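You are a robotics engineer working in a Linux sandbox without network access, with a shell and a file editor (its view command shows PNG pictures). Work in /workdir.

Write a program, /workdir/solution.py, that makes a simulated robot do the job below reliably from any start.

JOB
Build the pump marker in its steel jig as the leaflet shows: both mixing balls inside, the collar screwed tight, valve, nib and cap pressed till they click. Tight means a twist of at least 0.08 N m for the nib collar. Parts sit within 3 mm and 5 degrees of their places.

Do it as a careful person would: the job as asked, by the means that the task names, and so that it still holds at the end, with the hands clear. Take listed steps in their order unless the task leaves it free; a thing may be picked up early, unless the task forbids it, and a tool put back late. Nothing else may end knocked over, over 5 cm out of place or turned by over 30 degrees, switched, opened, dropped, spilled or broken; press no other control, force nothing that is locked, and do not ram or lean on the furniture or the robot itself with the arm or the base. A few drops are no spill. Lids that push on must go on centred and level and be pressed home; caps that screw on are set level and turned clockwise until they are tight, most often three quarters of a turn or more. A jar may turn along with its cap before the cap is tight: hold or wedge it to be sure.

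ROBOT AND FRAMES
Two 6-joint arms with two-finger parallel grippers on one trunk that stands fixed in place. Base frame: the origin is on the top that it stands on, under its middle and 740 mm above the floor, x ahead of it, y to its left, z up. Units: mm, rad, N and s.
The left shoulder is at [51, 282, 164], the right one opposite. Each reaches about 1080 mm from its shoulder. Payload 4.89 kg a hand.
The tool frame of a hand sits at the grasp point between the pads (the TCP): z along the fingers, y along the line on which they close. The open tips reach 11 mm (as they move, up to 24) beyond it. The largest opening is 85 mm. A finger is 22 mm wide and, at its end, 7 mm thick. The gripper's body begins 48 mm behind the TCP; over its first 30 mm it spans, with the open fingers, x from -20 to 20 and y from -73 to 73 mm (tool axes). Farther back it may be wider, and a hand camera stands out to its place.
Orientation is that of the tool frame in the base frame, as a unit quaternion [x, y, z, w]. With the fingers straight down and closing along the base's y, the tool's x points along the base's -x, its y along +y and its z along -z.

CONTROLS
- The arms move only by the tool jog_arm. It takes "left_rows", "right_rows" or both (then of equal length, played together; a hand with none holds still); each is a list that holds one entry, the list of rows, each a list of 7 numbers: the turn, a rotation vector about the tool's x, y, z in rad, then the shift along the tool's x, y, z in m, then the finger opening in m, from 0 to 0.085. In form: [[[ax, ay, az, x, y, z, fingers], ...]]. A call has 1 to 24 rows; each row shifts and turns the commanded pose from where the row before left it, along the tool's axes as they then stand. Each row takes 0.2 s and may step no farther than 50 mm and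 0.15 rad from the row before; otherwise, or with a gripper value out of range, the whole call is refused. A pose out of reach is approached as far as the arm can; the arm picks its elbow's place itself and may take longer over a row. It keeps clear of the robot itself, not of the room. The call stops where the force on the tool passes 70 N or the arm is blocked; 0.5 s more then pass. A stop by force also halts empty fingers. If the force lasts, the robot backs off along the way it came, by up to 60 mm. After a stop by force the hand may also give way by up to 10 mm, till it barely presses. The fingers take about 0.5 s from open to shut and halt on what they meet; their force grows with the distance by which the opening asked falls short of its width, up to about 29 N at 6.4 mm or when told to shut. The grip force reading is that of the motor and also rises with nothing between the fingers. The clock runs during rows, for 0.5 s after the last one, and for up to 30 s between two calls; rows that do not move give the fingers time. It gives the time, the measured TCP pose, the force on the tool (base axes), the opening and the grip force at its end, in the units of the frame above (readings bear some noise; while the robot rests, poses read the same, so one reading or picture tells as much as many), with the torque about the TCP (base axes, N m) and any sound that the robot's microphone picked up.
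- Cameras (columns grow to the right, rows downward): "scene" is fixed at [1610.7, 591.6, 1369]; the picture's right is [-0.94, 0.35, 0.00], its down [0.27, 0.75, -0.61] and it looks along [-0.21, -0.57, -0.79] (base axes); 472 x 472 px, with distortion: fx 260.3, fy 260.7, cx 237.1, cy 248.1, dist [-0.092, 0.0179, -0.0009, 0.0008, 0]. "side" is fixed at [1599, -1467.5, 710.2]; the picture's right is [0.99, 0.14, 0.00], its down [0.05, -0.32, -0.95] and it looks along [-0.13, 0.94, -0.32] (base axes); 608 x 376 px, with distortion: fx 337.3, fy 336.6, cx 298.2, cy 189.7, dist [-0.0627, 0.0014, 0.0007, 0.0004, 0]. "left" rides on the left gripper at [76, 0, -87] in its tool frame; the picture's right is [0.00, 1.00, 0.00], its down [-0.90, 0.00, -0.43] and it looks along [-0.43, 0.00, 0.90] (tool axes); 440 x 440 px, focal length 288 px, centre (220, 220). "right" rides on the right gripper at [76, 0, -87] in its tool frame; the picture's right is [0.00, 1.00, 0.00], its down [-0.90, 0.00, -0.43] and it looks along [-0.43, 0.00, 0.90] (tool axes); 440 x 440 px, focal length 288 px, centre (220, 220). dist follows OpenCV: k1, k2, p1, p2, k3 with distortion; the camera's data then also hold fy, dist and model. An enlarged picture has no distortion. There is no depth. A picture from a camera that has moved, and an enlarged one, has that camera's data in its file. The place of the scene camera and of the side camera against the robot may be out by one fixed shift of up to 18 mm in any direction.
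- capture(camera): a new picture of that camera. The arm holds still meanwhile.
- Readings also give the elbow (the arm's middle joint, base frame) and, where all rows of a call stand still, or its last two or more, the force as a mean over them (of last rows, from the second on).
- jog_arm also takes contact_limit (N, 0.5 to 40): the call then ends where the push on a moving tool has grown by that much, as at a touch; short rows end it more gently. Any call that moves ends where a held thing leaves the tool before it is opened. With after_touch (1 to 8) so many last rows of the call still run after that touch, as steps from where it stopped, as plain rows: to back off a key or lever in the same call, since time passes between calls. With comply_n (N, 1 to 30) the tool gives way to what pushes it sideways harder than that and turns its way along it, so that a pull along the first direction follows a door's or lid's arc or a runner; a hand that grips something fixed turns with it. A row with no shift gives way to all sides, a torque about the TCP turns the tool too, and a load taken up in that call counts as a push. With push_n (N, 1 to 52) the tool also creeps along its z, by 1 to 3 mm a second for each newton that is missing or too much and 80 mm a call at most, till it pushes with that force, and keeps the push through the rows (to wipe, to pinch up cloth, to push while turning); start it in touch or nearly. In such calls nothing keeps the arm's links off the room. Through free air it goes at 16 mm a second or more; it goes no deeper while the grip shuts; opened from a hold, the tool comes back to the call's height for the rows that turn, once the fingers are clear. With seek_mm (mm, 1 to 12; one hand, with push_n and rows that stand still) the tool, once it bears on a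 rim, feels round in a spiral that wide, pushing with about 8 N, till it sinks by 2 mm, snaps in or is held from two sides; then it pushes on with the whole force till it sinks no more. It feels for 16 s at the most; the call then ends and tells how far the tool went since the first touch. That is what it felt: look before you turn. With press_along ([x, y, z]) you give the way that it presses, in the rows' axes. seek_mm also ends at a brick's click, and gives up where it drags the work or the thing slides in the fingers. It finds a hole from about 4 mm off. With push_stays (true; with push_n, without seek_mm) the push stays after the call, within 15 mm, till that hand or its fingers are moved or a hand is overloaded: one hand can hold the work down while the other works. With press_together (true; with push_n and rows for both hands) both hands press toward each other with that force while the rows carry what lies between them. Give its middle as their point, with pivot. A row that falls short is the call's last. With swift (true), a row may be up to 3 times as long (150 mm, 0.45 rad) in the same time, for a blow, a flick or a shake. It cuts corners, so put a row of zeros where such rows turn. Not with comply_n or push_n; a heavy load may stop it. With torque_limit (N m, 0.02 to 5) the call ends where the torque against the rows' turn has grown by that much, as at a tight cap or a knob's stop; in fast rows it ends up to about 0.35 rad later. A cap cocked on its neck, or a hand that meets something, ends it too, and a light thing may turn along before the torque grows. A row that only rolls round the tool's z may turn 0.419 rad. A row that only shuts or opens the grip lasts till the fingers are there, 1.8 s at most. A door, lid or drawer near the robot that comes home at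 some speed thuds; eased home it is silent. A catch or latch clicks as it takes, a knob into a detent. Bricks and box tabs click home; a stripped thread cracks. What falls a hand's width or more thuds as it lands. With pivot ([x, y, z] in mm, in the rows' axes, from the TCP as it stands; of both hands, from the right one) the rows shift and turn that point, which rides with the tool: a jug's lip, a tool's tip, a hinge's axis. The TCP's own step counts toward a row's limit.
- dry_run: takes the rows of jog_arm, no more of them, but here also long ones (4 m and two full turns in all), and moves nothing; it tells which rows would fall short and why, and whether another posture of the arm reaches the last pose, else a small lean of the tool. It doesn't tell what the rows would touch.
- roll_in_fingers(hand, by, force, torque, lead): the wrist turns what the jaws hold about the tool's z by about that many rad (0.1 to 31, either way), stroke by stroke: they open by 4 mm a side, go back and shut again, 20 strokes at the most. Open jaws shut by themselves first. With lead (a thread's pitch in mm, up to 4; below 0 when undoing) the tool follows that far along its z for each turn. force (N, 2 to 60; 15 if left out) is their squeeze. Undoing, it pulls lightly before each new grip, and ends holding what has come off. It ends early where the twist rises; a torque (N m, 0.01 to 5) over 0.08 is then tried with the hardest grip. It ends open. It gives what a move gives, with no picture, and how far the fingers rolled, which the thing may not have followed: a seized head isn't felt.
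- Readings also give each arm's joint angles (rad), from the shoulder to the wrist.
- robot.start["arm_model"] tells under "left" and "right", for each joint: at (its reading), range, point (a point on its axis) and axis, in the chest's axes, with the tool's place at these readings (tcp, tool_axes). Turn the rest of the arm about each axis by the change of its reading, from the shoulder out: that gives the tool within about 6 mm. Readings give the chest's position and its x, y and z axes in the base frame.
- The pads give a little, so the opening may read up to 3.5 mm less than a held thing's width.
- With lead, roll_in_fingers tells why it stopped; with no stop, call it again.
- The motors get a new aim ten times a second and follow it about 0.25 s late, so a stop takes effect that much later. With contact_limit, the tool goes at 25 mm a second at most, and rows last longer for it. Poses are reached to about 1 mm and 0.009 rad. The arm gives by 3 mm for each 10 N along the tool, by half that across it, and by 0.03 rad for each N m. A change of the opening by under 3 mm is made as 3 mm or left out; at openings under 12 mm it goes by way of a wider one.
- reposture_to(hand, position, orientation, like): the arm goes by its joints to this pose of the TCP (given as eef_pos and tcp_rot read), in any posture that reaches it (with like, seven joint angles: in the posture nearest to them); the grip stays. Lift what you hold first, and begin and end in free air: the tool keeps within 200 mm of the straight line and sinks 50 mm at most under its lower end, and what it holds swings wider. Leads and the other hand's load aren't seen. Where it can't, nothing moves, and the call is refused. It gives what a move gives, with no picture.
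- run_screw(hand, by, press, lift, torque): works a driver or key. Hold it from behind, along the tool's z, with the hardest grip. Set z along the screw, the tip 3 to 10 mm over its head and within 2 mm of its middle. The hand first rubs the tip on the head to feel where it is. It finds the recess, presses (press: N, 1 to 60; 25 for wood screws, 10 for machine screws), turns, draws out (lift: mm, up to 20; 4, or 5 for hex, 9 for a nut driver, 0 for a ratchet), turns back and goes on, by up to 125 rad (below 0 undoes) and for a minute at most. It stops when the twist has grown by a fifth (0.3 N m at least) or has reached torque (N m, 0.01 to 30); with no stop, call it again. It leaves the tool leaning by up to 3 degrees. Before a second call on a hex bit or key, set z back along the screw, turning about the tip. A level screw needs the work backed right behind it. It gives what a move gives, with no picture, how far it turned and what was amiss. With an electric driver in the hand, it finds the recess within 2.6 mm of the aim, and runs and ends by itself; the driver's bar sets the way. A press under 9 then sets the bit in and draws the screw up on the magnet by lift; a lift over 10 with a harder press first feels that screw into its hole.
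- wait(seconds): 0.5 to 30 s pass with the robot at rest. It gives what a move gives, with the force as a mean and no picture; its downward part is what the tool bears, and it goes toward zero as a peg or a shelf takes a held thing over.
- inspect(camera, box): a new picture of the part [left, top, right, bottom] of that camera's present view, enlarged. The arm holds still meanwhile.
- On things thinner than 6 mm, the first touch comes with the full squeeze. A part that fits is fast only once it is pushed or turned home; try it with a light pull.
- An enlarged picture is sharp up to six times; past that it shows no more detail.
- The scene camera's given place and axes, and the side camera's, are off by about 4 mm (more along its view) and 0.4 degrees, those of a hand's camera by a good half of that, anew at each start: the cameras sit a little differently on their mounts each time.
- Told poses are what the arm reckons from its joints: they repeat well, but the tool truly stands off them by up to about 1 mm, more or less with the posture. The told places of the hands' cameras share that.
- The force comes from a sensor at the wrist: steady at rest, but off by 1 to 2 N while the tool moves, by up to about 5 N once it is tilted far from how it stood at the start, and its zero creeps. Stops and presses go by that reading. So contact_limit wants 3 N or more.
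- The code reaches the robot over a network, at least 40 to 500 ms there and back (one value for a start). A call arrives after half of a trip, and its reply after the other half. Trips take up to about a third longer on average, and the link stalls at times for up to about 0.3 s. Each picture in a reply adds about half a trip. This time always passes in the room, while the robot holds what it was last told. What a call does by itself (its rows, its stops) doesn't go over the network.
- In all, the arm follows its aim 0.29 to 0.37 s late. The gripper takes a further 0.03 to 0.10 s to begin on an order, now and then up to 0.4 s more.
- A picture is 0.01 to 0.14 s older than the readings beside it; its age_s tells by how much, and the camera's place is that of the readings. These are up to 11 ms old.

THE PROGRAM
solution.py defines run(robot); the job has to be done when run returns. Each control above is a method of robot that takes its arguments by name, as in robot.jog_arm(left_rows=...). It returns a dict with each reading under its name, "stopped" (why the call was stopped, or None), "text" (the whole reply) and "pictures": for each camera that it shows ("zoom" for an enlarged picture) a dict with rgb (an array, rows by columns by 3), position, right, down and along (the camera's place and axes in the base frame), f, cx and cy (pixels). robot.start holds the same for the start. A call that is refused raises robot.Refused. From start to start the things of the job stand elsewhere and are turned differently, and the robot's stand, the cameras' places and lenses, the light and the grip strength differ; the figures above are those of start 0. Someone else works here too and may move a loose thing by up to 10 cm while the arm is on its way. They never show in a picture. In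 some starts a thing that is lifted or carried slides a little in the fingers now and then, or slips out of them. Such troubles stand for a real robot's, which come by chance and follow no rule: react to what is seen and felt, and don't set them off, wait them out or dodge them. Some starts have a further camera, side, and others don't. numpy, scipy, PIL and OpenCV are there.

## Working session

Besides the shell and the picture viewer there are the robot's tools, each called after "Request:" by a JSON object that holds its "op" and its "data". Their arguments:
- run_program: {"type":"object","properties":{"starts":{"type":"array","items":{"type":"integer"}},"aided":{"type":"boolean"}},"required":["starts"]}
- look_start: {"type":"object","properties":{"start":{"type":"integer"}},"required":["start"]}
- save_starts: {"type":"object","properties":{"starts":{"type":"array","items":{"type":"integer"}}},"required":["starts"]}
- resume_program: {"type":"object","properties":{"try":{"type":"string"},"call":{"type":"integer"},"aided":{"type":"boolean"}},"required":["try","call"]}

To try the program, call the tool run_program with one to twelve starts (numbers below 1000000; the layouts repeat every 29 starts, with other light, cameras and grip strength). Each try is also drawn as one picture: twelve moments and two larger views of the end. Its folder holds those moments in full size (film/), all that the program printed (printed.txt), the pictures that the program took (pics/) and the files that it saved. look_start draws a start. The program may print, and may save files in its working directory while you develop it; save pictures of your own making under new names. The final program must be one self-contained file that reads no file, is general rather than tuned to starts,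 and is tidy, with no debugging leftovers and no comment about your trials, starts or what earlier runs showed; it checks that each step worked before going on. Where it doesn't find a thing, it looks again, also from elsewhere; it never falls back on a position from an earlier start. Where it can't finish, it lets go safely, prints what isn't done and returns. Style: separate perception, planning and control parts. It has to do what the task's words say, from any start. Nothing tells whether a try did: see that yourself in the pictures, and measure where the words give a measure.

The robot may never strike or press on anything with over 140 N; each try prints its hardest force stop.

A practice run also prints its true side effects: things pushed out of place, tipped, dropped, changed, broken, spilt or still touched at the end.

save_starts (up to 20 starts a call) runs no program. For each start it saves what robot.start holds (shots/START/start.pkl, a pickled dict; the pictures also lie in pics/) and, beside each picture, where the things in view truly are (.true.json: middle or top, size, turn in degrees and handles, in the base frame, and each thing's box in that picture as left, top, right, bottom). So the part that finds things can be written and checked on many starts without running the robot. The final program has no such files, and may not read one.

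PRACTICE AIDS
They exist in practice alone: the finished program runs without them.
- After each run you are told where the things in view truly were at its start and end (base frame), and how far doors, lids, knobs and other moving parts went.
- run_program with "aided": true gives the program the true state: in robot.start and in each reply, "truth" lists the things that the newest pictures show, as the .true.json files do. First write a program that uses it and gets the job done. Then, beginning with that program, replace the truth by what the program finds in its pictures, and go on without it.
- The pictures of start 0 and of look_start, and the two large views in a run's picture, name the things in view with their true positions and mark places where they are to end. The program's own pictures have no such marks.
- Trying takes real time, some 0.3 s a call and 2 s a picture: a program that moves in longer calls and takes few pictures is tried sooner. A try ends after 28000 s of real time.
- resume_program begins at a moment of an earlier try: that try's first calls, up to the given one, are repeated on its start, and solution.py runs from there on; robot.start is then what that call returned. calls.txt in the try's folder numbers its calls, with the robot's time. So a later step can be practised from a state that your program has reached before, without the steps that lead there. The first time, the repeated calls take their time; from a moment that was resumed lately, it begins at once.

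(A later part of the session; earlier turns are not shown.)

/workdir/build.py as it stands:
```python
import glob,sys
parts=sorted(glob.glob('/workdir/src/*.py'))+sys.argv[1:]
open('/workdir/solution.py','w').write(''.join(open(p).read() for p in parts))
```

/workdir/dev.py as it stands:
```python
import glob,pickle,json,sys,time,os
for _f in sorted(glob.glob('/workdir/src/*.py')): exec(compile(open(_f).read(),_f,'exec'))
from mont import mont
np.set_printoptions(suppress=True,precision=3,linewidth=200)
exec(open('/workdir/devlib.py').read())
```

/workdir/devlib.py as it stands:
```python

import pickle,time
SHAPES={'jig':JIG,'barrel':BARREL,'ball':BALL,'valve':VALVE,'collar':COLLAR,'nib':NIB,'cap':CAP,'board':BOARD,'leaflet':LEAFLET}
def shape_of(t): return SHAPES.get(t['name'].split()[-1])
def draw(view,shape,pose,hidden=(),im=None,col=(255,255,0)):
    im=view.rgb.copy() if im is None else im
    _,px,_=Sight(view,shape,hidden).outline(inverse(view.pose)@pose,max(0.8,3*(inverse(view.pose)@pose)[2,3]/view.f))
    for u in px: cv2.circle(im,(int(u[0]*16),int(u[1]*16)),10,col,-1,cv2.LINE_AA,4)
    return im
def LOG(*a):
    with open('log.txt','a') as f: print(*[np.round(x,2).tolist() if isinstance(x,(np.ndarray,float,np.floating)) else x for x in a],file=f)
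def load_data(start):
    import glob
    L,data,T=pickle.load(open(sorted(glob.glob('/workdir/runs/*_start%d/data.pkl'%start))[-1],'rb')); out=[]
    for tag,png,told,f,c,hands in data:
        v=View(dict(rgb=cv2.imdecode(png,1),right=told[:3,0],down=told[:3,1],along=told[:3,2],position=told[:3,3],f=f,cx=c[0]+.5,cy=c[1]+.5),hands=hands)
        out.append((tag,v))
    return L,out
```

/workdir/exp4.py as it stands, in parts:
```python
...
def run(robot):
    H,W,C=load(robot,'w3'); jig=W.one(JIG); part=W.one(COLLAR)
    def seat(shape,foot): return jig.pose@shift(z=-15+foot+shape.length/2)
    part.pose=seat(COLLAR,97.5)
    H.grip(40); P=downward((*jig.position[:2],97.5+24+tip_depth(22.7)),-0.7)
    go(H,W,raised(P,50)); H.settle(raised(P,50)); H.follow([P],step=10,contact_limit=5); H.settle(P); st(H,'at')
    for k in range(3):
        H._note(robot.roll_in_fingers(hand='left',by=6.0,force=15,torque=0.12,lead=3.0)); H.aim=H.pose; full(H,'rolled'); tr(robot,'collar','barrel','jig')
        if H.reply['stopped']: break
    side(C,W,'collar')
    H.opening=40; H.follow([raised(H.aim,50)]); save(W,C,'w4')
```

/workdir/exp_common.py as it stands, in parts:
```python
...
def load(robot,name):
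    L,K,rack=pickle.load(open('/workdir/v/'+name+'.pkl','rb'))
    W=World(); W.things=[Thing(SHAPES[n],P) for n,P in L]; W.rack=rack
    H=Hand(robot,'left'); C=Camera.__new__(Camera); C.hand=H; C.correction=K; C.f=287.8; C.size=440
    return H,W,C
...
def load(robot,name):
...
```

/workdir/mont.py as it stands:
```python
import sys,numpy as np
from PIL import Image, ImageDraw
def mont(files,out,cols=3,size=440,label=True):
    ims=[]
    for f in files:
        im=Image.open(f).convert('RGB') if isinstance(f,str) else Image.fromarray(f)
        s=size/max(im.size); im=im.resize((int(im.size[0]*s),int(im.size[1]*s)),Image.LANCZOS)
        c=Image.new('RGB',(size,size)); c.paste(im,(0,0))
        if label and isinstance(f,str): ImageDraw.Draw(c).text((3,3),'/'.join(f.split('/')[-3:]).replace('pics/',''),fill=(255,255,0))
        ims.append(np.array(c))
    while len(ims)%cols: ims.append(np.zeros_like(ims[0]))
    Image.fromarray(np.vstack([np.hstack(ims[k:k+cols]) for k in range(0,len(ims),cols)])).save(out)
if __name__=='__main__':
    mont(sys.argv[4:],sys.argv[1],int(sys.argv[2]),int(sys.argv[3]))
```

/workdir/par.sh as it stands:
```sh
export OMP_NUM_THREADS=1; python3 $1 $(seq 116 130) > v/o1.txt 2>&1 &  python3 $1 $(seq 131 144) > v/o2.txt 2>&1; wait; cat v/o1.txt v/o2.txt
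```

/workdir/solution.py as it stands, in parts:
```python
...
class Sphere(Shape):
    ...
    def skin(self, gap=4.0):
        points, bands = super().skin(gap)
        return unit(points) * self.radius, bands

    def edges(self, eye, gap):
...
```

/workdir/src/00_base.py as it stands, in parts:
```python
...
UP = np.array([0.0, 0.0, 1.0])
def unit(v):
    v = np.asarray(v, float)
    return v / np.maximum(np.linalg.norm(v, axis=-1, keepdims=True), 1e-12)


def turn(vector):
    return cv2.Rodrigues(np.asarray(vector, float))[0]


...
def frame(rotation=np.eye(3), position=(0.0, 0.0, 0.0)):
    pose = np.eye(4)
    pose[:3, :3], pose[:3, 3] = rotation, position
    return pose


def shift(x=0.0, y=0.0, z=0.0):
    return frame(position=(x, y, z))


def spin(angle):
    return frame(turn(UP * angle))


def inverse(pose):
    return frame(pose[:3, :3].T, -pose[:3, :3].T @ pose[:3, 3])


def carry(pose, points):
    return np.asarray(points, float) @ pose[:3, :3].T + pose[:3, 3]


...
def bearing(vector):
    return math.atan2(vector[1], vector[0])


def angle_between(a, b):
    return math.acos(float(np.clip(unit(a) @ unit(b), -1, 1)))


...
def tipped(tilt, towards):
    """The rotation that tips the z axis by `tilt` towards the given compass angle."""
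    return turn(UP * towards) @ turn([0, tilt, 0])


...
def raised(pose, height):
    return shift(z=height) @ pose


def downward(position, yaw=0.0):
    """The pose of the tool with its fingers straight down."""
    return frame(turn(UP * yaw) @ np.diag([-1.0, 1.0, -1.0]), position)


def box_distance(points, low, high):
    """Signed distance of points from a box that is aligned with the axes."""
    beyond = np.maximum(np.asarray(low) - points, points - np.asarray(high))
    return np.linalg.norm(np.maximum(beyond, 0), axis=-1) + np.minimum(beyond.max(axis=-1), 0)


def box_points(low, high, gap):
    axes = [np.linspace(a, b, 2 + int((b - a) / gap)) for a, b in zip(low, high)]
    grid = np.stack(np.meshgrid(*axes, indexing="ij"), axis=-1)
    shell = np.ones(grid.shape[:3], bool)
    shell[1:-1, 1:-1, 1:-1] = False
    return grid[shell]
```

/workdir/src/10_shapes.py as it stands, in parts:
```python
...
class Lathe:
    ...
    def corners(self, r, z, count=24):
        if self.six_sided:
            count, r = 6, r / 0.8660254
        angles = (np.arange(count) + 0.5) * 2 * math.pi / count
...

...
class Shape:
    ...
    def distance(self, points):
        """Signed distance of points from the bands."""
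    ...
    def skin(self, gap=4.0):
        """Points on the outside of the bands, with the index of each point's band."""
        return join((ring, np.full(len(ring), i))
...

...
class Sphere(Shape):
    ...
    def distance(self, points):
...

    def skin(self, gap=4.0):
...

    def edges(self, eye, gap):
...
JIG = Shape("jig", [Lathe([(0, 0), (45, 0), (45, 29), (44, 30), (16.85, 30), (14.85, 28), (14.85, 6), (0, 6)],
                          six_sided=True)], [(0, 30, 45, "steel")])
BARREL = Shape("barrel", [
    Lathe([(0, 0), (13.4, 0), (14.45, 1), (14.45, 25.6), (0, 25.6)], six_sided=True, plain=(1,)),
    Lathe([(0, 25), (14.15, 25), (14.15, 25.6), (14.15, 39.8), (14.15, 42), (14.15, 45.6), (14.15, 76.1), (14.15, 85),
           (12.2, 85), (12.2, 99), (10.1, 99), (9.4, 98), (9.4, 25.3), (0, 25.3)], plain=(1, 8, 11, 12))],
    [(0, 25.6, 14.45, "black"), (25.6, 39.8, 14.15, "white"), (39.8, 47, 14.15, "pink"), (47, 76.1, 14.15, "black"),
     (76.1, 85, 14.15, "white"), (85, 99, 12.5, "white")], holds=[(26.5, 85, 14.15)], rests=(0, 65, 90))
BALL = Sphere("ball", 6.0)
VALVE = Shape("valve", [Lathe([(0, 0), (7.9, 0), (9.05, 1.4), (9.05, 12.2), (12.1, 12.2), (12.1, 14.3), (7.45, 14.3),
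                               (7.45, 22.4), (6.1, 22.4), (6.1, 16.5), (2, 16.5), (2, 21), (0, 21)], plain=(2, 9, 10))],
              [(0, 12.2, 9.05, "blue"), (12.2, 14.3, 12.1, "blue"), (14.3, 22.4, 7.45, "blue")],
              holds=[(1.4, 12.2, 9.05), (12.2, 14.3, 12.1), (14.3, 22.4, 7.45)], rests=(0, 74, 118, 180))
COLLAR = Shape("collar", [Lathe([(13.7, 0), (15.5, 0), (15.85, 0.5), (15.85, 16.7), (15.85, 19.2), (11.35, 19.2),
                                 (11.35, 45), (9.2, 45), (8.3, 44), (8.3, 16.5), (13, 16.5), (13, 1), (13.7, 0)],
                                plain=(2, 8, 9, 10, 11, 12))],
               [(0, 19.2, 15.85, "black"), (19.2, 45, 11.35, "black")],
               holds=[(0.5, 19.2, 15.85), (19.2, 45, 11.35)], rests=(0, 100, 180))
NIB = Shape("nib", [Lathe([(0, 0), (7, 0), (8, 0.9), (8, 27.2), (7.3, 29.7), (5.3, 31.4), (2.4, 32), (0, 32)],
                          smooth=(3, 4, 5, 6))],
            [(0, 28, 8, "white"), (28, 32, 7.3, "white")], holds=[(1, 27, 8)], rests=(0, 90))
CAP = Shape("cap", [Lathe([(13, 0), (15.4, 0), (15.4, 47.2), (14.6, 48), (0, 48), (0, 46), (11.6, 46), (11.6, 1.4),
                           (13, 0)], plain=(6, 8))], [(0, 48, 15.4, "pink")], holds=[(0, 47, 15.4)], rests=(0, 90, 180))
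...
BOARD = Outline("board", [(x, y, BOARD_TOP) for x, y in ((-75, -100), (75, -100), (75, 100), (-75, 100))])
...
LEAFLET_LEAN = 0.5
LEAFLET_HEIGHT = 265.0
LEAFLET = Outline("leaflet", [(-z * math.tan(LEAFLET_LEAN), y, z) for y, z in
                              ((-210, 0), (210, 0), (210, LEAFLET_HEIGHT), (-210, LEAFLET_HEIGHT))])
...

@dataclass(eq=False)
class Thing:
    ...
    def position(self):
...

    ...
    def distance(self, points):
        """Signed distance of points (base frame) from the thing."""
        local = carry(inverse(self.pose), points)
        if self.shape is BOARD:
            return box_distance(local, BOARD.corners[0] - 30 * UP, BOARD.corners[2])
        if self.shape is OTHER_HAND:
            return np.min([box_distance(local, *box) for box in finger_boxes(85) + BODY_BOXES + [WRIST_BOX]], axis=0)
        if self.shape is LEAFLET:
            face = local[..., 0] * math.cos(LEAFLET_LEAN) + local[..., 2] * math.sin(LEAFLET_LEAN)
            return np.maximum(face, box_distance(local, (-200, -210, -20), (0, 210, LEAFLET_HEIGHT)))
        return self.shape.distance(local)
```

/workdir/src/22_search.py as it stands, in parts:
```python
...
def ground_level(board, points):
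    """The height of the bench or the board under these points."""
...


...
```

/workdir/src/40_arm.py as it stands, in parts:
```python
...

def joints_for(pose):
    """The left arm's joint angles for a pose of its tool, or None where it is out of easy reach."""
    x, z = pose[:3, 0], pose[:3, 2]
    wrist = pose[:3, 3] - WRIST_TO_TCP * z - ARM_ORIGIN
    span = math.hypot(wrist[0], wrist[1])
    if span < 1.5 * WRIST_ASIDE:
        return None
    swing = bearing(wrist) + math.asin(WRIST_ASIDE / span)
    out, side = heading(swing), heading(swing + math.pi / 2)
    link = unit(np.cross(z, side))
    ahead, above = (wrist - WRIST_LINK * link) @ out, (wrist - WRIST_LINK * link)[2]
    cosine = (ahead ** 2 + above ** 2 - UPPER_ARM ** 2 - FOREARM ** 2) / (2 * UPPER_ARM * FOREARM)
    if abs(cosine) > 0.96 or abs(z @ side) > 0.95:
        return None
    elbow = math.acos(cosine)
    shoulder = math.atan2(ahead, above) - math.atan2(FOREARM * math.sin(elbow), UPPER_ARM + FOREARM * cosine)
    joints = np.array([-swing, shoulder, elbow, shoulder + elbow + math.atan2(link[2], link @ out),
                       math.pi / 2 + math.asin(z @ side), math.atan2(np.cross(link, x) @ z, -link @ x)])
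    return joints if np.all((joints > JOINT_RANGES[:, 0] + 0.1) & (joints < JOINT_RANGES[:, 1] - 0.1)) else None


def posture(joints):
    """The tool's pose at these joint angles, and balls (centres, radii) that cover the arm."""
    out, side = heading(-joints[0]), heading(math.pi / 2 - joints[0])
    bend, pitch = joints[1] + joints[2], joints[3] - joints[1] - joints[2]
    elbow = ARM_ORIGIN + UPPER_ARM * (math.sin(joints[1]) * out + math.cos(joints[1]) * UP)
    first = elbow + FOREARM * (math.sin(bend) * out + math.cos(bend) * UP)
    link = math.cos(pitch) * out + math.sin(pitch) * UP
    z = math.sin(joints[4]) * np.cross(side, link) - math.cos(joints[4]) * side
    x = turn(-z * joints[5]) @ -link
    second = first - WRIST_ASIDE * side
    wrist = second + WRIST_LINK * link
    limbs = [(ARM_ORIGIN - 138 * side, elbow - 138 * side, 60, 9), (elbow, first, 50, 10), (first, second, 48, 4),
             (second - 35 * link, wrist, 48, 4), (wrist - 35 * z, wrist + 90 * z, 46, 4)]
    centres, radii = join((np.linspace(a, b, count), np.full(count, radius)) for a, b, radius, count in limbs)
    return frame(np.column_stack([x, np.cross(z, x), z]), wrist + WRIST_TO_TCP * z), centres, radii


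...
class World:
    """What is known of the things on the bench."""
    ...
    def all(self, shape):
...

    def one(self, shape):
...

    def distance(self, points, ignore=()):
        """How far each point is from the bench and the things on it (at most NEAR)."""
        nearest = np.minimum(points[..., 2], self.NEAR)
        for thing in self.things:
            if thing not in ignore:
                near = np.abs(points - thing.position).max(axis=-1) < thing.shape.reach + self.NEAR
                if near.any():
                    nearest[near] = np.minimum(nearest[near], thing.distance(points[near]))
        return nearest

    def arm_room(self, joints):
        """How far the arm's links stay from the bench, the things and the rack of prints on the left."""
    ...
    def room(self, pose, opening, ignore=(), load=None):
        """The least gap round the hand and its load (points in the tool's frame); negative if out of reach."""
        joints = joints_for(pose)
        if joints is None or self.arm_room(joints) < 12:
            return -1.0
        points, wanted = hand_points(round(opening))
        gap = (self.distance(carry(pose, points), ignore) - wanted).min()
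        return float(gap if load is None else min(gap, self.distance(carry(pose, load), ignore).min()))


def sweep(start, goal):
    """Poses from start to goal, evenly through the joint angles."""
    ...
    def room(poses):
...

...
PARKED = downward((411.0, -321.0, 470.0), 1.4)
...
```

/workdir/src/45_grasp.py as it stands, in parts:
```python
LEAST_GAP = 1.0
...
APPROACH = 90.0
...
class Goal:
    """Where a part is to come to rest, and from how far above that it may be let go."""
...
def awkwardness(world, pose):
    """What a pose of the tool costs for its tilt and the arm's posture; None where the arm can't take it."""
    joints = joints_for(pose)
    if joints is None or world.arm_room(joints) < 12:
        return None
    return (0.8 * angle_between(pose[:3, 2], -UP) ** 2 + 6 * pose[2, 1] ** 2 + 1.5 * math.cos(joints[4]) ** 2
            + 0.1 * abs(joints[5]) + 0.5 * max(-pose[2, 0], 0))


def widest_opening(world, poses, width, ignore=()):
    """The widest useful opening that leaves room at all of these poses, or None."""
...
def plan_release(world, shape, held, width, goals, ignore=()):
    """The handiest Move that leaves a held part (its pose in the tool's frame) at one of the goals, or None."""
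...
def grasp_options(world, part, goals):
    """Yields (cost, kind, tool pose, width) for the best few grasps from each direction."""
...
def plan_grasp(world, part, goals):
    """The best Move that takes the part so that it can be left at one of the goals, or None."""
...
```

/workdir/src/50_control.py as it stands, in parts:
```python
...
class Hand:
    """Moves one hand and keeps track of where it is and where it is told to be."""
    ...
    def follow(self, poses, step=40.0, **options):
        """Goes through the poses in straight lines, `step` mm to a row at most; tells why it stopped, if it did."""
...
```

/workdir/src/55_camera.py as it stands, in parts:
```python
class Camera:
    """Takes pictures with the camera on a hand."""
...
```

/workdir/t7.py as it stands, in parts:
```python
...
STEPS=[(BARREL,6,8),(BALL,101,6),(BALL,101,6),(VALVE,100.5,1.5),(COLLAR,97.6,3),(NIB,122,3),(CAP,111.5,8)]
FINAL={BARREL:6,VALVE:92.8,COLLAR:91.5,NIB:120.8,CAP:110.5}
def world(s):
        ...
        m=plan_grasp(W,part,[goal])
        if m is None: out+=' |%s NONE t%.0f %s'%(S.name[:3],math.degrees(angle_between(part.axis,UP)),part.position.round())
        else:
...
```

```bash
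cd /workdir
python3 - <<'E'
p='/workdir/src/10_shapes.py'; s=open(p).read()
s=s.replace('''        points, bands = super().skin(gap)
        return unit(points) * self.radius, bands
''','''        points = unit(box_points([-self.radius] * 3, [self.radius] * 3, gap)) * self.radius
        return np.vstack([points, -UP * self.radius]), np.zeros(len(points) + 1, int)
''')
i=s.index('def box_points'); j=s.index('@dataclass(eq=False)')
bp=s[i:j]; s=s[:i]+s[j:]
open(p,'w').write(s)
p='/workdir/src/00_base.py'; s=open(p).read(); s=s.rstrip('\n')+'\n\n\n'+bp.rstrip('\n')+'\n'; open(p,'w').write(s)
E
cat > t8.py <<'E'
__name__='x'
exec(open('t7.py').read())
for s,S in ((117,NIB),(118,VALVE),(120,BARREL),(120,VALVE),(121,NIB),(124,BARREL),(124,NIB),(127,CAP),(132,COLLAR),(134,BARREL),(140,VALVE),(140,COLLAR),(140,NIB),(143,COLLAR),(144,COLLAR)):
    W=world(s); jig=W.one(JIG)
    for S2,foot,early in STEPS:
        part=W.one(S2)
        if S2 is S: break
        W.things.remove(part)
        if S2 is not BALL: W.things.append(Thing(S2,jig.pose@shift(z=FINAL[S2]+S2.length/2-15)))
    goal=Goal(jig.pose@shift(z=foot+S.length/2-15),early)
    opts=sorted(grasp_options(W,part,[goal]),key=lambda o:o[0]); why=collections.Counter()
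    for cost,kind,pose,width in opts[:150]:
        if W.room(pose,width,[part])<LEAST_GAP: why['room']+=1; continue
        ways=[pose@shift(z=-b) for b in (0,8,20,40,65,APPROACH)]
        if widest_opening(W,ways,width) is None: why['way']+=1; continue
        if min(W.room(raised(pose,up),width,[part]) for up in (10,30,60))<LEAST_GAP: why['lift']+=1; continue
        why['ok' if plan_release(W,S,inverse(pose)@part.pose,width,[goal],[part]) else 'release']+=1
    near=[(t.shape.name,round(float(t.distance(carry(part.pose,S.skin()[0])).min()))) for t in W.things if t is not part]
    print(s,S.name,part.position.round(),'az %.0f tilt %.0f'%(math.degrees(bearing(part.axis)),math.degrees(angle_between(part.axis,UP))),len(opts),dict(why),[n for n in near if n[1]<25],'jig',jig.position[:2].round())
E
python3 t8.py
```

```text
117 nib [543. 331.   8.] az 104 tilt 91 0 {} [('board', 20)] jig [446.  64.]
118 valve [338. 214.  12.] az -172 tilt 118 0 {} [('board', 12)] jig [ 397. -117.]
120 barrel [359.  10.  15.] az -103 tilt 91 42 {'room': 36, 'release': 6} [('leaflet', 4), ('jig', 18), ('collar', 24)] jig [424. -56.]
120 valve [599. 142.  12.] az -5 tilt 118 2 {'release': 2} [('board', 20)] jig [424. -56.]
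121 nib [412. 250.   8.] az -29 tilt 90 0 {} [('board', 0), ('cap', 15)] jig [522. -71.]
124 barrel [333. 323.  15.] az 98 tilt 91 12 {'release': 12} [] jig [489. -88.]
124 nib [352. 176.  12.] az 160 tilt 110 0 {} [('board', 1), ('leaflet', 23)] jig [489. -88.]
127 cap [400. 136.  20.] az -159 tilt 102 22 {'room': 14, 'release': 8} [('board', 0), ('leaflet', 24)] jig [529. -89.]
132 collar [619. 240.  18.] az 70 tilt 108 6 {'release': 6} [('board', 0), ('nib', 12)] jig [509. -99.]
134 barrel [551. 309.  15.] az 91 tilt 91 2 {'release': 2} [('board', 24)] jig [ 566. -129.]
140 valve [428. 347.  11.] az 78 tilt 0 12 {'way': 6, 'room': 6} [('board', 4), ('cap', 23)] jig [443.   1.]
140 collar [491. 195.  23.] az -180 tilt 99 0 {} [('board', 0), ('ring', 11), ('ring', 2)] jig [443.   1.]
140 nib [527. 265.   8.] az -92 tilt 89 0 {} [('board', 4)] jig [443.   1.]
143 collar [451. 172.  21.] az -175 tilt 117 3 {'room': 3} [('board', 0)] jig [495. -71.]
144 collar [401. 202.  23.] az 178 tilt 100 39 {'room': 21, 'release': 18} [('board', 0), ('cap', 18)] jig [384. -82.]
```

```bash
cd /workdir && cat > t3.py <<'E'
__name__='x'
exec(open('t7.py').read())
for s,xy in ((117,(543,331)),(140,(527,265)),(140,(491,195)),(140,(526,317)),(140,(351,274)),(134,(551,309)),(124,(333,323)),(144,(191,232))):
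    W=world(s); out=[]
    for yaw in (-2.4,-1.57,-.8,0,.8,1.57,2.4):
        j=joints_for(downward((*xy,25),yaw))
        if j is None: out.append(None); continue
        _,c,r=posture(j); x,y,z=(c-W.rack).T; rack=np.maximum(np.maximum((np.abs(x)-y)/math.sqrt(2),-y),-z)-r
        who=min(W.things,key=lambda t:(t.distance(c)-r).min())
        out.append((round(W.arm_room(j)),round(rack.min()),who.shape.name[:5]))
    print(s,xy,W.rack.round(),out)
E
python3 t3.py
```

```text
117 (543, 331) [314. 588. 260.] [(-35, 91, 'leafl'), (-35, 91, 'leafl'), (-35, 91, 'leafl'), (-35, 91, 'leafl'), (-35, 91, 'leafl'), (-35, 91, 'leafl'), (-35, 91, 'leafl')]
140 (527, 265) [315. 589. 260.] [(-32, 128, 'leafl'), (-32, 128, 'leafl'), (-32, 128, 'leafl'), (-32, 128, 'leafl'), (-32, 128, 'leafl'), (-32, 128, 'leafl'), (-32, 128, 'leafl')]
140 (491, 195) [315. 589. 260.] [(-20, 154, 'leafl'), (-20, 154, 'leafl'), (-20, 154, 'leafl'), (-20, 154, 'leafl'), (-20, 154, 'leafl'), (-20, 154, 'leafl'), (-20, 154, 'leafl')]
140 (526, 317) [315. 589. 260.] [(-29, 99, 'leafl'), (-29, 99, 'leafl'), (-29, 99, 'leafl'), (-29, 99, 'leafl'), (-29, 99, 'leafl'), (-29, 99, 'leafl'), (-29, 99, 'leafl')]
140 (351, 274) [315. 589. 260.] [(-12, 127, 'leafl'), (-12, 127, 'leafl'), (-12, 127, 'leafl'), (-12, 127, 'leafl'), (-12, 127, 'leafl'), (-12, 127, 'leafl'), (-12, 127, 'leafl')]
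134 (551, 309) [415. 490. 260.] [(3, 3, 'leafl'), (3, 3, 'leafl'), (3, 3, 'leafl'), (3, 3, 'leafl'), (3, 3, 'leafl'), (3, 3, 'leafl'), (3, 3, 'leafl')]
124 (333, 323) [315. 489. 260.] [(52, 54, 'leafl'), (52, 54, 'leafl'), (52, 54, 'leafl'), (52, 54, 'leafl'), (52, 54, 'leafl'), (52, 54, 'leafl'), (52, 54, 'leafl')]
144 (191, 232) [315. 540. 260.] [None, None, None, None, None, None, None]
```

```bash
cd /workdir && python3 - <<'E'
p='/workdir/src/10_shapes.py'; s=open(p).read()
s=s.replace('''            face = local[..., 0] * math.cos(LEAFLET_LEAN) + local[..., 2] * math.sin(LEAFLET_LEAN)
            return np.maximum(face, box_distance(local, (-200, -210, -20), (0, 210, LEAFLET_HEIGHT)))
''','''            face = local @ [math.cos(LEAFLET_LEAN), 0, math.sin(LEAFLET_LEAN)]
            back = (local + [LEAFLET_DEPTH, 0, 0]) @ [-0.99, 0, 0.14]
            whole = box_distance(local, (-LEAFLET_DEPTH, -212, -20), (0, 212, LEAFLET_HEIGHT))
            return np.maximum.reduce([face, back, whole])
''')
s=s.replace('''LEAFLET_HEIGHT = 265.0
''','''LEAFLET_HEIGHT, LEAFLET_DEPTH = 265.0, 190.0
''')
open(p,'w').write(s)
p='/workdir/src/40_arm.py'; s=open(p).read()
s=s.replace('''elbow - 138 * side, 60, 9), (elbow, first, 50, 10), (first, second, 48, 4),
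             (second - 35 * link, wrist, 48, 4), (wrist - 35 * z, wrist + 90 * z, 46, 4)]''','''elbow - 138 * side, 52, 14), (elbow, first, 42, 14), (first, second, 44, 5),
             (second - 20 * link, wrist, 44, 5), (wrist - 20 * z, wrist + 90 * z, 44, 5)]''')
open(p,'w').write(s)
E
python3 t3.py; python3 - <<'E'
import json,glob
for f in glob.glob('/workdir/shots/1/pics/*scene.true.json'):
    d=json.load(open(f)); d=d if isinstance(d,list) else d.get('things',d)
    print([t for t in d if 'leaflet' in t['name']])
E
python3 mont.py v/a.png 2 600 shots/1/pics/000_scene.png shots/1/pics/000_side.png shots/24/pics/000_s*.png 2>&1 | tail -1; ls shots/1/pics shots/24/pics | grep png
```

```text
117 (543, 331) [314. 588. 260.] [(11, 98, 'leafl'), (11, 98, 'leafl'), (11, 98, 'leafl'), (11, 98, 'leafl'), (11, 98, 'leafl'), (11, 98, 'leafl'), (11, 98, 'leafl')]
140 (527, 265) [315. 589. 260.] [(-1, 136, 'leafl'), (-1, 136, 'leafl'), (-1, 136, 'leafl'), (-1, 136, 'leafl'), (-1, 136, 'leafl'), (-1, 136, 'leafl'), (-1, 136, 'leafl')]
140 (491, 195) [315. 589. 260.] [(18, 163, 'leafl'), (18, 163, 'leafl'), (18, 163, 'leafl'), (18, 163, 'leafl'), (18, 163, 'leafl'), (18, 163, 'leafl'), (18, 163, 'leafl')]
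140 (526, 317) [315. 589. 260.] [(-12, 107, 'leafl'), (-12, 107, 'leafl'), (-12, 107, 'leafl'), (-12, 107, 'leafl'), (-12, 107, 'leafl'), (-12, 107, 'leafl'), (-12, 107, 'leafl')]
140 (351, 274) [315. 589. 260.] [(19, 133, 'leafl'), (19, 133, 'leafl'), (19, 133, 'leafl'), (19, 133, 'leafl'), (19, 133, 'leafl'), (19, 133, 'leafl'), (19, 133, 'leafl')]
134 (551, 309) [415. 490. 260.] [(10, 10, 'leafl'), (10, 10, 'leafl'), (10, 10, 'leafl'), (10, 10, 'leafl'), (10, 10, 'leafl'), (10, 10, 'leafl'), (10, 10, 'leafl')]
124 (333, 323) [315. 489. 260.] [(60, 60, 'leafl'), (60, 60, 'leafl'), (60, 60, 'leafl'), (60, 60, 'leafl'), (60, 60, 'leafl'), (60, 60, 'leafl'), (60, 60, 'leafl')]
144 (191, 232) [315. 540. 260.] [None, None, None, None, None, None, None]
[]
000_left.png
000_right.png
000_scene.png
000_side.png
000_left.png
000_right.png
000_scene.png
000_side.png
```

```bash
cd /workdir && python3 - <<'E'
exec(open('/workdir/dev.py').read())
for s in (117,140):
    L,D=load_data(s); print([t for t in L if shape_of(t) is LEAFLET])
E
ls runs/029_start140/film | head -20; python3 - <<'E'
import cv2,numpy as np
a=cv2.imread('/workdir/shots/24/pics/000_scene.png'); b=cv2.imread('/workdir/shots/24/pics/000_side.png'); print(a.shape,b.shape)
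cv2.imwrite('/workdir/v/a.png',np.hstack([cv2.resize(a,(560,560)),cv2.resize(b,(int(560*b.shape[1]/b.shape[0]),560))]))
E
```

```text
[{'name': 'pump marker leaflet', 'centre': [220.0, 86.0, 133.0], 'size': [420.0, 193.0, 265.0], 'yaw': 86.0, 'tilt': 0, 'foot_top_z': [0.0, 265.0]}]
[{'name': 'pump marker leaflet', 'centre': [194.0, 41.0, 133.0], 'size': [420.0, 193.0, 265.0], 'yaw': 88.0, 'tilt': 0, 'foot_top_z': [0.0, 265.0]}]
00_0s.png
01_5s.png
02_12s.png
03_22s.png
04_24s.png
05_30s.png
06_30s.png
07_36s.png
08_41s.png
09_48s.png
10_55s.png
11_55s.png
(472, 472, 3) (376, 608, 3)
```

View /workdir/runs/029_start140/film.png

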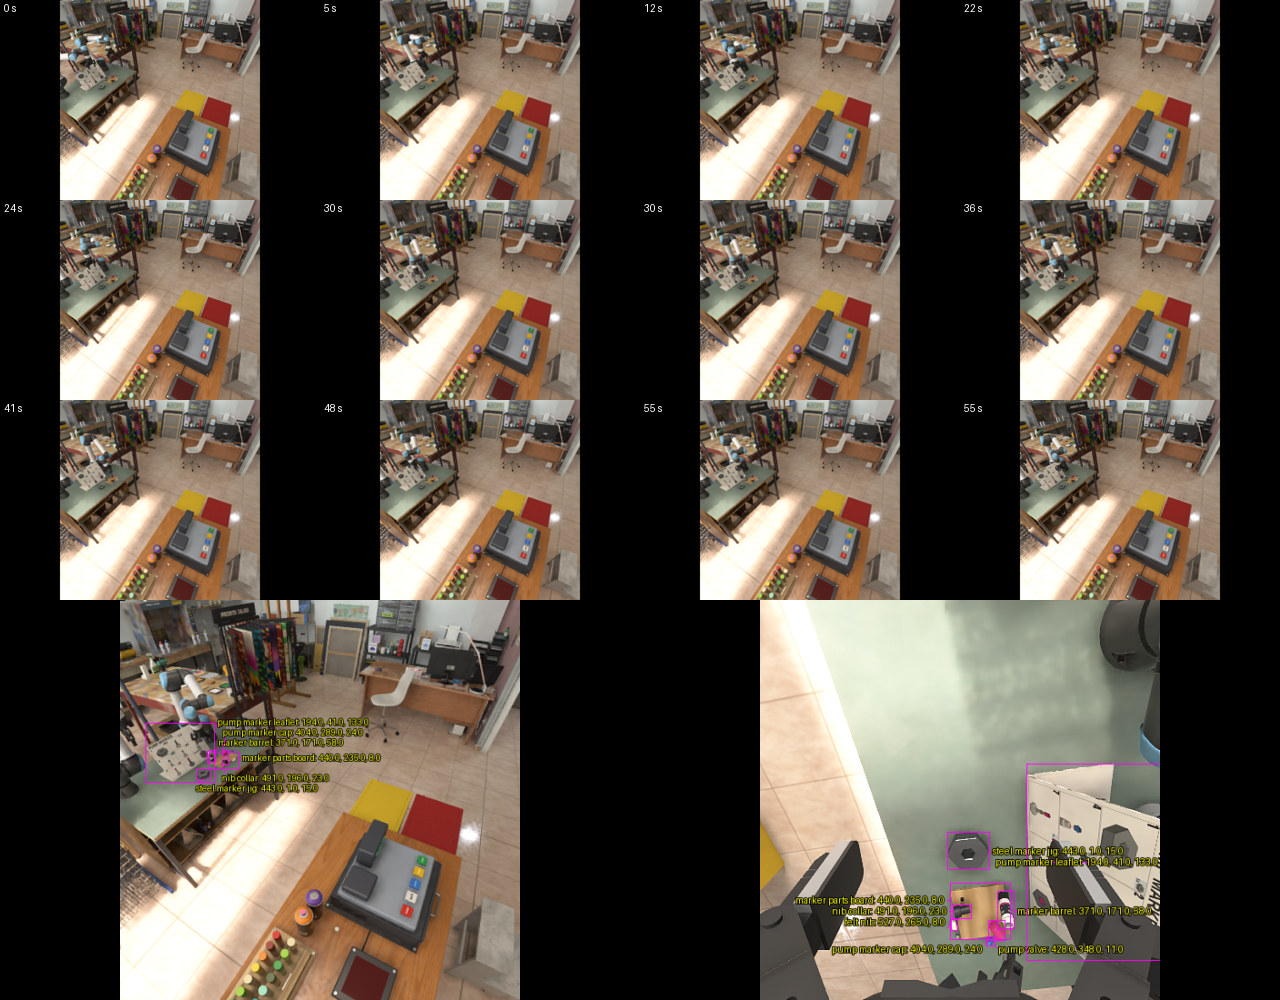

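```bash
cd /workdir && python3 - <<'E'
p='/workdir/src/10_shapes.py'; s=open(p).read()
s=s.replace('''            whole = box_distance(local, (-LEAFLET_DEPTH, -212, -20), (0, 212, LEAFLET_HEIGHT))
            return np.maximum.reduce([face, back, whole])
''','''            section = np.maximum.reduce([face, back, local[..., 2] - LEAFLET_HEIGHT])
            return box_distance(np.stack([section, local[..., 1]], axis=-1), (-np.inf, -212), (0, 212))
''')
s=s.replace('265.0, 190.0','265.0, 193.0')
open(p,'w').write(s)
p='/workdir/src/40_arm.py'; s=open(p).read()
s=s.replace('self.arm_room(joints) < 12','self.arm_room(joints) < ARM_GAP').replace('''

def joints_for''','''ARM_GAP = 7.0


def joints_for''',1)
open(p,'w').write(s)
p='/workdir/src/45_grasp.py'; s=open(p).read()
s=s.replace('world.arm_room(joints) < 12','world.arm_room(joints) < ARM_GAP'); open(p,'w').write(s)
E
python3 t3.py | cut -c1-70; bash par.sh t7.py | grep NONE
```

```text
117 (543, 331) [314. 588. 260.] [(8, 98, 'leafl'), (8, 98, 'leafl'), (
140 (527, 265) [315. 589. 260.] [(3, 136, 'leafl'), (3, 136, 'leafl'),
140 (491, 195) [315. 589. 260.] [(18, 163, 'leafl'), (18, 163, 'leafl'
140 (526, 317) [315. 589. 260.] [(-5, 107, 'leafl'), (-5, 107, 'leafl'
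140 (351, 274) [315. 589. 260.] [(21, 133, 'leafl'), (21, 133, 'leafl'
134 (551, 309) [415. 490. 260.] [(10, 10, 'barre'), (10, 10, 'barre'),
124 (333, 323) [315. 489. 260.] [(60, 60, 'leafl'), (60, 60, 'leafl'),
144 (191, 232) [315. 540. 260.] [None, None, None, None, None, None, N
117 |bar 0/0 |bal 0/0 |bal 0/0 |val 0/0 |col 39/60 |nib NONE t91 [543. 331.   8.] |cap 15/75 16s
118 |bar 7/75 |bal 0/0 |bal 0/0 |val NONE t118 [338. 214.  12.] |col 24/75 |nib 0/90 |cap 16/75 20s
120 |bar NONE t91 [359.  10.  15.] |bal 0/0 |bal 0/0 |val NONE t118 [599. 142.  12.] |col 17/90 |nib 0/90 |cap 15/75 23s
121 |bar 22/75 |bal 0/0 |bal 0/0 |val 0/0 |col 40/60 |nib NONE t90 [412. 250.   8.] |cap 24/90 24s
124 |bar NONE t91 [333. 323.  15.] |bal 0/0 |bal 0/0 |val 15/15 |col 39/60 |nib NONE t110 [352. 176.  12.] |cap 15/75 21s
125 |bar 0/0 |bal 0/0 |bal 0/0 |val NONE t180 [604. 209.  11.] |col 38/45 |nib 0/90 |cap 15/75 23s
127 |bar 0/0 |bal 0/0 |bal 0/0 |val 0/0 |col 40/60 |nib 0/90 |cap NONE t102 [400. 136.  20.] 24s
134 |bar NONE t91 [551. 309.  15.] |bal 0/0 |bal 0/0 |val 0/0 |col 29/75 |nib 15/75 |cap 33/60 25s
140 |bar 0/0 |bal NONE t0 [526. 317.   6.] |bal 15/15 |val 15/15 |col 24/75 |nib NONE t89 [527. 265.   8.] |cap 45/45 25s
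143 |bar 0/0 |bal 0/0 |bal 60/60 |val 0/0 |col NONE t117 [451. 172.  21.] |nib 0/90 |cap 15/75 26s
144 |bar 17/75 |bal 0/0 |bal 60/60 |val 0/0 |col NONE t100 [401. 202.  23.] |nib 15/75 |cap 15/15 26s
```

```bash
cd /workdir && sed -i 's/^for s,S in .*/for s,S in ((117,NIB),(118,VALVE),(120,VALVE),(124,BARREL),(127,CAP),(134,BARREL),(140,BALL),(140,NIB),(143,COLLAR),(144,COLLAR)):/' t8.py && python3 t8.py; cat > t3.py <<'E'
__name__='x'
exec(open('t7.py').read())
W=world(140)
for tilt in (0,.26,.52,.78):
  for az in (-.8,0,.8):
    P=shift(526,317,25)@frame(turn(UP*az)@turn([0,-tilt,0]))@downward((0,0,0)); j=joints_for(P); print(round(tilt,2),az,P[:3,2].round(2),None if j is None else (j.round(2),round(W.arm_room(j))))
E
python3 t3.py
```

```text
117 nib [543. 331.   8.] az 104 tilt 91 0 {} [('board', 20)] jig [446.  64.]
118 valve [338. 214.  12.] az -172 tilt 118 0 {} [('board', 12)] jig [ 397. -117.]
120 valve [599. 142.  12.] az -5 tilt 118 2 {'release': 2} [('board', 20)] jig [424. -56.]
124 barrel [333. 323.  15.] az 98 tilt 91 12 {'release': 12} [] jig [489. -88.]
127 cap [400. 136.  20.] az -159 tilt 102 28 {'room': 17, 'release': 11} [('board', 0), ('leaflet', 23)] jig [529. -89.]
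134 barrel [551. 309.  15.] az 91 tilt 91 18 {'release': 18} [('board', 24)] jig [ 566. -129.]
140 ball [526. 317.   6.] az 0 tilt 0 0 {} [('board', 5)] jig [443.   1.]
140 nib [527. 265.   8.] az -92 tilt 89 0 {} [('board', 4)] jig [443.   1.]
143 collar [451. 172.  21.] az -175 tilt 117 9 {'room': 9} [('board', 0)] jig [495. -71.]
144 collar [401. 202.  23.] az 178 tilt 100 45 {'room': 27, 'release': 18} [('board', 0), ('cap', 18)] jig [384. -82.]
0 -0.8 [ 0.  0. -1.] (array([-0.07,  0.27,  2.2 ,  2.47,  1.57, -0.87]), -5)
0 0 [ 0.  0. -1.] (array([-0.07,  0.27,  2.2 ,  2.47,  1.57, -0.07]), -5)
0 0.8 [ 0.  0. -1.] (array([-0.07,  0.27,  2.2 ,  2.47,  1.57,  0.73]), -5)
0.26 -0.8 [ 0.18 -0.18 -0.97] (array([-0.18,  0.23,  2.35,  2.73,  1.36, -0.97]), -8)
0.26 0 [ 0.26  0.   -0.97] (array([-0.08,  0.25,  2.38,  2.89,  1.55, -0.08]), -4)
0.26 0.8 [ 0.18  0.18 -0.97] (array([0.03, 0.28, 2.29, 2.75, 1.76, 0.82]), 3)
0.52 -0.8 [ 0.35 -0.36 -0.87] (array([-0.31,  0.27,  2.48,  3.  ,  1.11, -1.06]), -12)
0.52 0 [ 0.5   0.   -0.87] (array([-0.09,  0.35,  2.53,  3.39,  1.53, -0.08]), -12)
0.52 0.8 [ 0.35  0.36 -0.87] (array([0.14, 0.36, 2.36, 3.05, 1.98, 0.87]), 3)
0.78 -0.8 [ 0.49 -0.5  -0.71] (array([-0.45,  0.4 ,  2.59,  3.29,  0.84, -1.13]), -10)
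0.78 0 [ 0.7   0.   -0.71] (array([-0.11,  0.58,  2.62,  3.98,  1.5 , -0.08]), -17)
0.78 0.8 [ 0.49  0.5  -0.71] (array([0.25, 0.52, 2.39, 3.36, 2.22, 0.89]), -9)
```

```bash
cd /workdir && cat > exp9.py <<'E'
exec(open('/workdir/exp_common.py').read())
def run(robot):
    H=Hand(robot,'left'); R=Hand(robot,'right'); C=Camera(H,[H,R],robot.start['pictures']['left'])
    R.follow([PARKED]); W=World(); W.things=[Thing(LEAFLET,shift(194,41)@spin(math.radians(-2))@shift(96.5))]
    H.follow(sweep(H.aim,downward((480,330,200))))
    for x,y in ((526,330),(560,330),(590,330),(620,330),(620,250),(620,200),(650,200)):
        s=H.follow([downward((x,y,100)),downward((x,y,45))],step=20); rep=robot.capture(camera='scene')
        LOG(x,y,s,H.pose[:3,3],W.arm_room(joints_for(H.aim)),[(t['centre'],t['yaw'],t['tilt']) for t in rep['truth'] if 'leaflet' in t['name']])
E
python3 build.py exp9.py
```

```text
(no output)
```

Request:
{"op": "run_program", "data": {"starts": [140], "aided": true}}

```text
start 140: the program ran to its end; ended at 26 s after 16 calls; force stops 0; side effects: none; picture: runs/032_start140/film.png
truly, at the start (base frame, mm): steel marker jig middle [443.0, 1.0, 15.0], turned -152.0 degrees; marker barrel middle [371.0, 171.0, 58.0], turned 1.0 degrees; mixing ball middle [351.0, 274.0, 6.0], turned -138.0 degrees; mixing ball middle [526.0, 318.0, 6.0], turned 172.0 degrees; pump valve middle [428.0, 348.0, 11.0], turned 4.0 degrees; nib collar middle [491.0, 196.0, 23.0], turned 88.0 degrees; felt nib middle [527.0, 265.0, 8.0], turned -91.0 degrees; pump marker cap middle [404.0, 289.0, 24.0], turned 16.0 degrees; pump marker leaflet middle [194.0, 41.0, 133.0], turned 88.0 degrees; marker parts board middle [440.0, 235.0, 8.0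], turned 90.0 degrees
truly, at the end (base frame, mm): steel marker jig middle [443.0, 1.0, 15.0], turned -152.0 degrees; marker barrel middle [371.0, 171.0, 58.0], turned 1.0 degrees; mixing ball middle [351.0, 274.0, 6.0], turned -138.0 degrees; mixing ball middle [526.0, 318.0, 6.0], turned 172.0 degrees; pump valve middle [428.0, 348.0, 11.0], turned 4.0 degrees; nib collar middle [491.0, 196.0, 23.0], turned 88.0 degrees; felt nib middle [527.0, 265.0, 8.0], turned -91.0 degrees; pump marker cap middle [404.0, 289.0, 24.0], turned 16.0 degrees; marker parts board middle [440.0, 235.0, 8.0], turned 90.0 degrees
```

```bash
cd /workdir && d=$(ls -d runs/*_start140 | tail -1); cat $d/log.txt
```

```text
526 330 None [525.5, 330.7, 44.0] 1.54 [([194.0, 41.0, 133.0], 88.0, 0)]
560 330 None [560.0, 329.9, 44.9] -4.19 []
590 330 None [589.5, 330.0, 44.9] -8.75 []
620 330 None [619.5, 330.5, 46.0] -12.69 []
620 250 None [620.1, 249.5, 44.6] -6.69 []
620 200 None [619.8, 200.2, 45.4] -4.04 [([194.0, 41.0, 133.0], 88.0, 0)]
650 200 None [649.8, 199.8, 45.7] -8.09 []
```

```bash
cd /workdir
python3 - <<'E'
p='/workdir/src/10_shapes.py'; s=open(p).read()
s=s.replace('[-0.99, 0, 0.14]','[-0.985, 0, 0.175]').replace('(-np.inf, -212), (0, 212)','(-np.inf, -211), (0, 211)')
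open(p,'w').write(s)
p='/workdir/src/40_arm.py'; s=open(p).read()
s=s.replace('side, 52, 14)','side, 46, 18)').replace('ARM_GAP = 7.0','ARM_GAP = 5.0')
s=s.replace('''    def distance(self, points, ignore=()):''','''    def without(self, thing):
        other = copy.copy(self)
        other.things = [kept for kept in self.things if kept is not thing]
        return other

    def distance(self, points, ignore=()):''')
open(p,'w').write(s)
open('/workdir/src/47_regrasp.py','w').write('''

def free_spots(world):
    """Level places on and round the board, the roomiest first."""
    board = world.one(BOARD)
    x, y = np.meshgrid(np.arange(-60, 121, 15.0), np.arange(-240, 181, 15.0))
    spots = np.c_[x.ravel(), y.ravel(), np.zeros(x.size)] + board.position
    spots[:, 2] = ground_level(board, spots)
    border = np.abs(box_distance(carry(inverse(board.pose), spots)[:, :2], BOARD.corners[0, :2], BOARD.corners[2, :2]))
    room = 1.3 * border
    for thing in world.things:
        if thing.shape is not BOARD:
            tall = thing.shape is LEAFLET or thing.position[2] > 45
            room = np.minimum(room, thing.distance(spots + 10 * UP) * (0.55 if tall else 1))
    room = np.minimum(room, 85) - 0.06 * np.linalg.norm(spots - board.position - [20, -20, 0], axis=1)
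    chosen = []
    for spot in spots[np.argsort(-room)]:
        if len(chosen) < 3 and all(np.linalg.norm(spot - other) > 60 for other in chosen):
            chosen.append(spot)
    return chosen


def rests_at(shape, spot, tilts):
    """Goals that lay a shape down at this spot, pointing in various directions."""
    return [Goal(frame(rotation, spot - UP * (shape.skin(1.5)[0] @ rotation.T)[:, 2].min()), 2.0)
            for tilt in tilts for towards in np.radians([0, -90, 180, 90, -45, -135, 45, 135])
            for rotation in [tipped(tilt, towards)]]


def plan_regrasp(world, part, goals):
    """A grasp and a place to lay the part down so that it can then be taken to the goals; None if there is none."""
    shape, rest_of_it = part.shape, world.without(part)
    lying = [tilt for tilt in shape.rests if abs(tilt - math.pi / 2) < 0.4 + 0.1 * (shape is VALVE)]
    fallback = None
    for spot in free_spots(rest_of_it)[:2]:
        for rest in rests_at(shape, spot, lying[:1]):
            if plan_grasp(rest_of_it, Thing(shape, rest.pose), goals) is not None:
                grasp = plan_grasp(world, part, [rest])
                if grasp is not None:
                    return grasp, rest
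    for rest in rests_at(shape, free_spots(rest_of_it)[0], lying[::-1]):
        grasp = plan_grasp(world, part, [rest])
        if grasp is not None:
            return grasp, rest
    return fallback
''')
s=open('/workdir/t7.py').read()
s=s.replace('''        if m is None: out+=''','''        for k in range(3):
            if m is not None or S is BALL: break
            t1=time.time(); rg=plan_regrasp(W,part,[goal])
            if rg is None: break
            r=plan_release(W,S,inverse(rg[0].pose)@part.pose,rg[0].width,[rg[1]],[part]); part.pose=rg[1].pose
            out+=' |RE %.0f/%.0f t%.0f az%.0f %s %.0fs'%(math.degrees(angle_between(rg[0].pose[:3,2],-UP)),math.degrees(angle_between(r.pose[:3,2],-UP)),math.degrees(angle_between(part.axis,UP)),math.degrees(bearing(part.axis)),(part.position-W.one(BOARD).position).round(),time.time()-t1)
            m=plan_grasp(W,part,[goal])
        if m is None: out+=''')
open('/workdir/t7.py','w').write(s)
E
export OMP_NUM_THREADS=1; (python3 t7.py 117 118 120 121 124 > v/o1.txt 2>&1 & python3 t7.py 125 127 134 140 143 144 > v/o2.txt 2>&1; wait); cat v/o1.txt v/o2.txt | sed 's/|bal 0\/0 //g'
```

```text
117 |bar 0/0 |val 0/0 |col 39/60 |nib 1/90 |cap 45/45 21s
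118 |bar 7/75 |RE 13/31 t74 az0 [ 120. -165.   12.] 6s |val 29/45 |col 24/75 |nib 0/90 |cap 16/75 29s
120 |RE 15/15 t90 az0 [  90. -165.   14.] 5s |bar 15/75 |RE 43/1 t74 az0 [ 120. -150.   12.] 7s |val 14/60 |col 17/90 |nib 0/90 |cap 15/75 44s
121 |bar 22/75 |val 0/0 |col 40/60 |RE 0/0 t90 az0 [120. 150.   8.] 6s |nib 45/45 |cap 37/75 31s
124 |RE 1/1 t90 az0 [ 30. 165.  14.] 3s |bar 45/45 |val 15/15 |col 39/60 |RE 17/30 t90 az0 [ 30. 165.   8.] 6s |nib 60/30 |cap 15/75 35s
125 |bar 0/0 |RE 60/46 t74 az-90 [ 105. -180.   12.] 16s |val 29/45 |col 38/45 |nib 0/90 |cap 15/75 40s
127 |bar 0/0 |val 0/0 |col 40/60 |nib 0/90 |RE 3/15 t90 az0 [ 15. 165.  15.] 6s |cap 60/30 33s
134 |RE 1/0 t90 az0 [ 120. -150.   14.] 5s |bar 21/75 |val 0/0 |col 29/75 |nib 0/90 |cap 33/60 33s
140 |bar 0/0 |bal 15/15 |val 0/0 |col 24/75 |nib NONE t89 [527. 265.   8.] |cap 45/45 83s
143 |bar 0/0 |bal 60/60 |val 0/0 |RE 3/20 t100 az0 [ 120. -150.   15.] 9s |col 25/75 |nib 0/90 |cap 15/75 38s
144 |bar 17/75 |bal 60/60 |val 0/0 |RE 16/5 t100 az0 [  90. -165.   15.] 12s |col 25/75 |nib 15/75 |cap 15/15 45s
```

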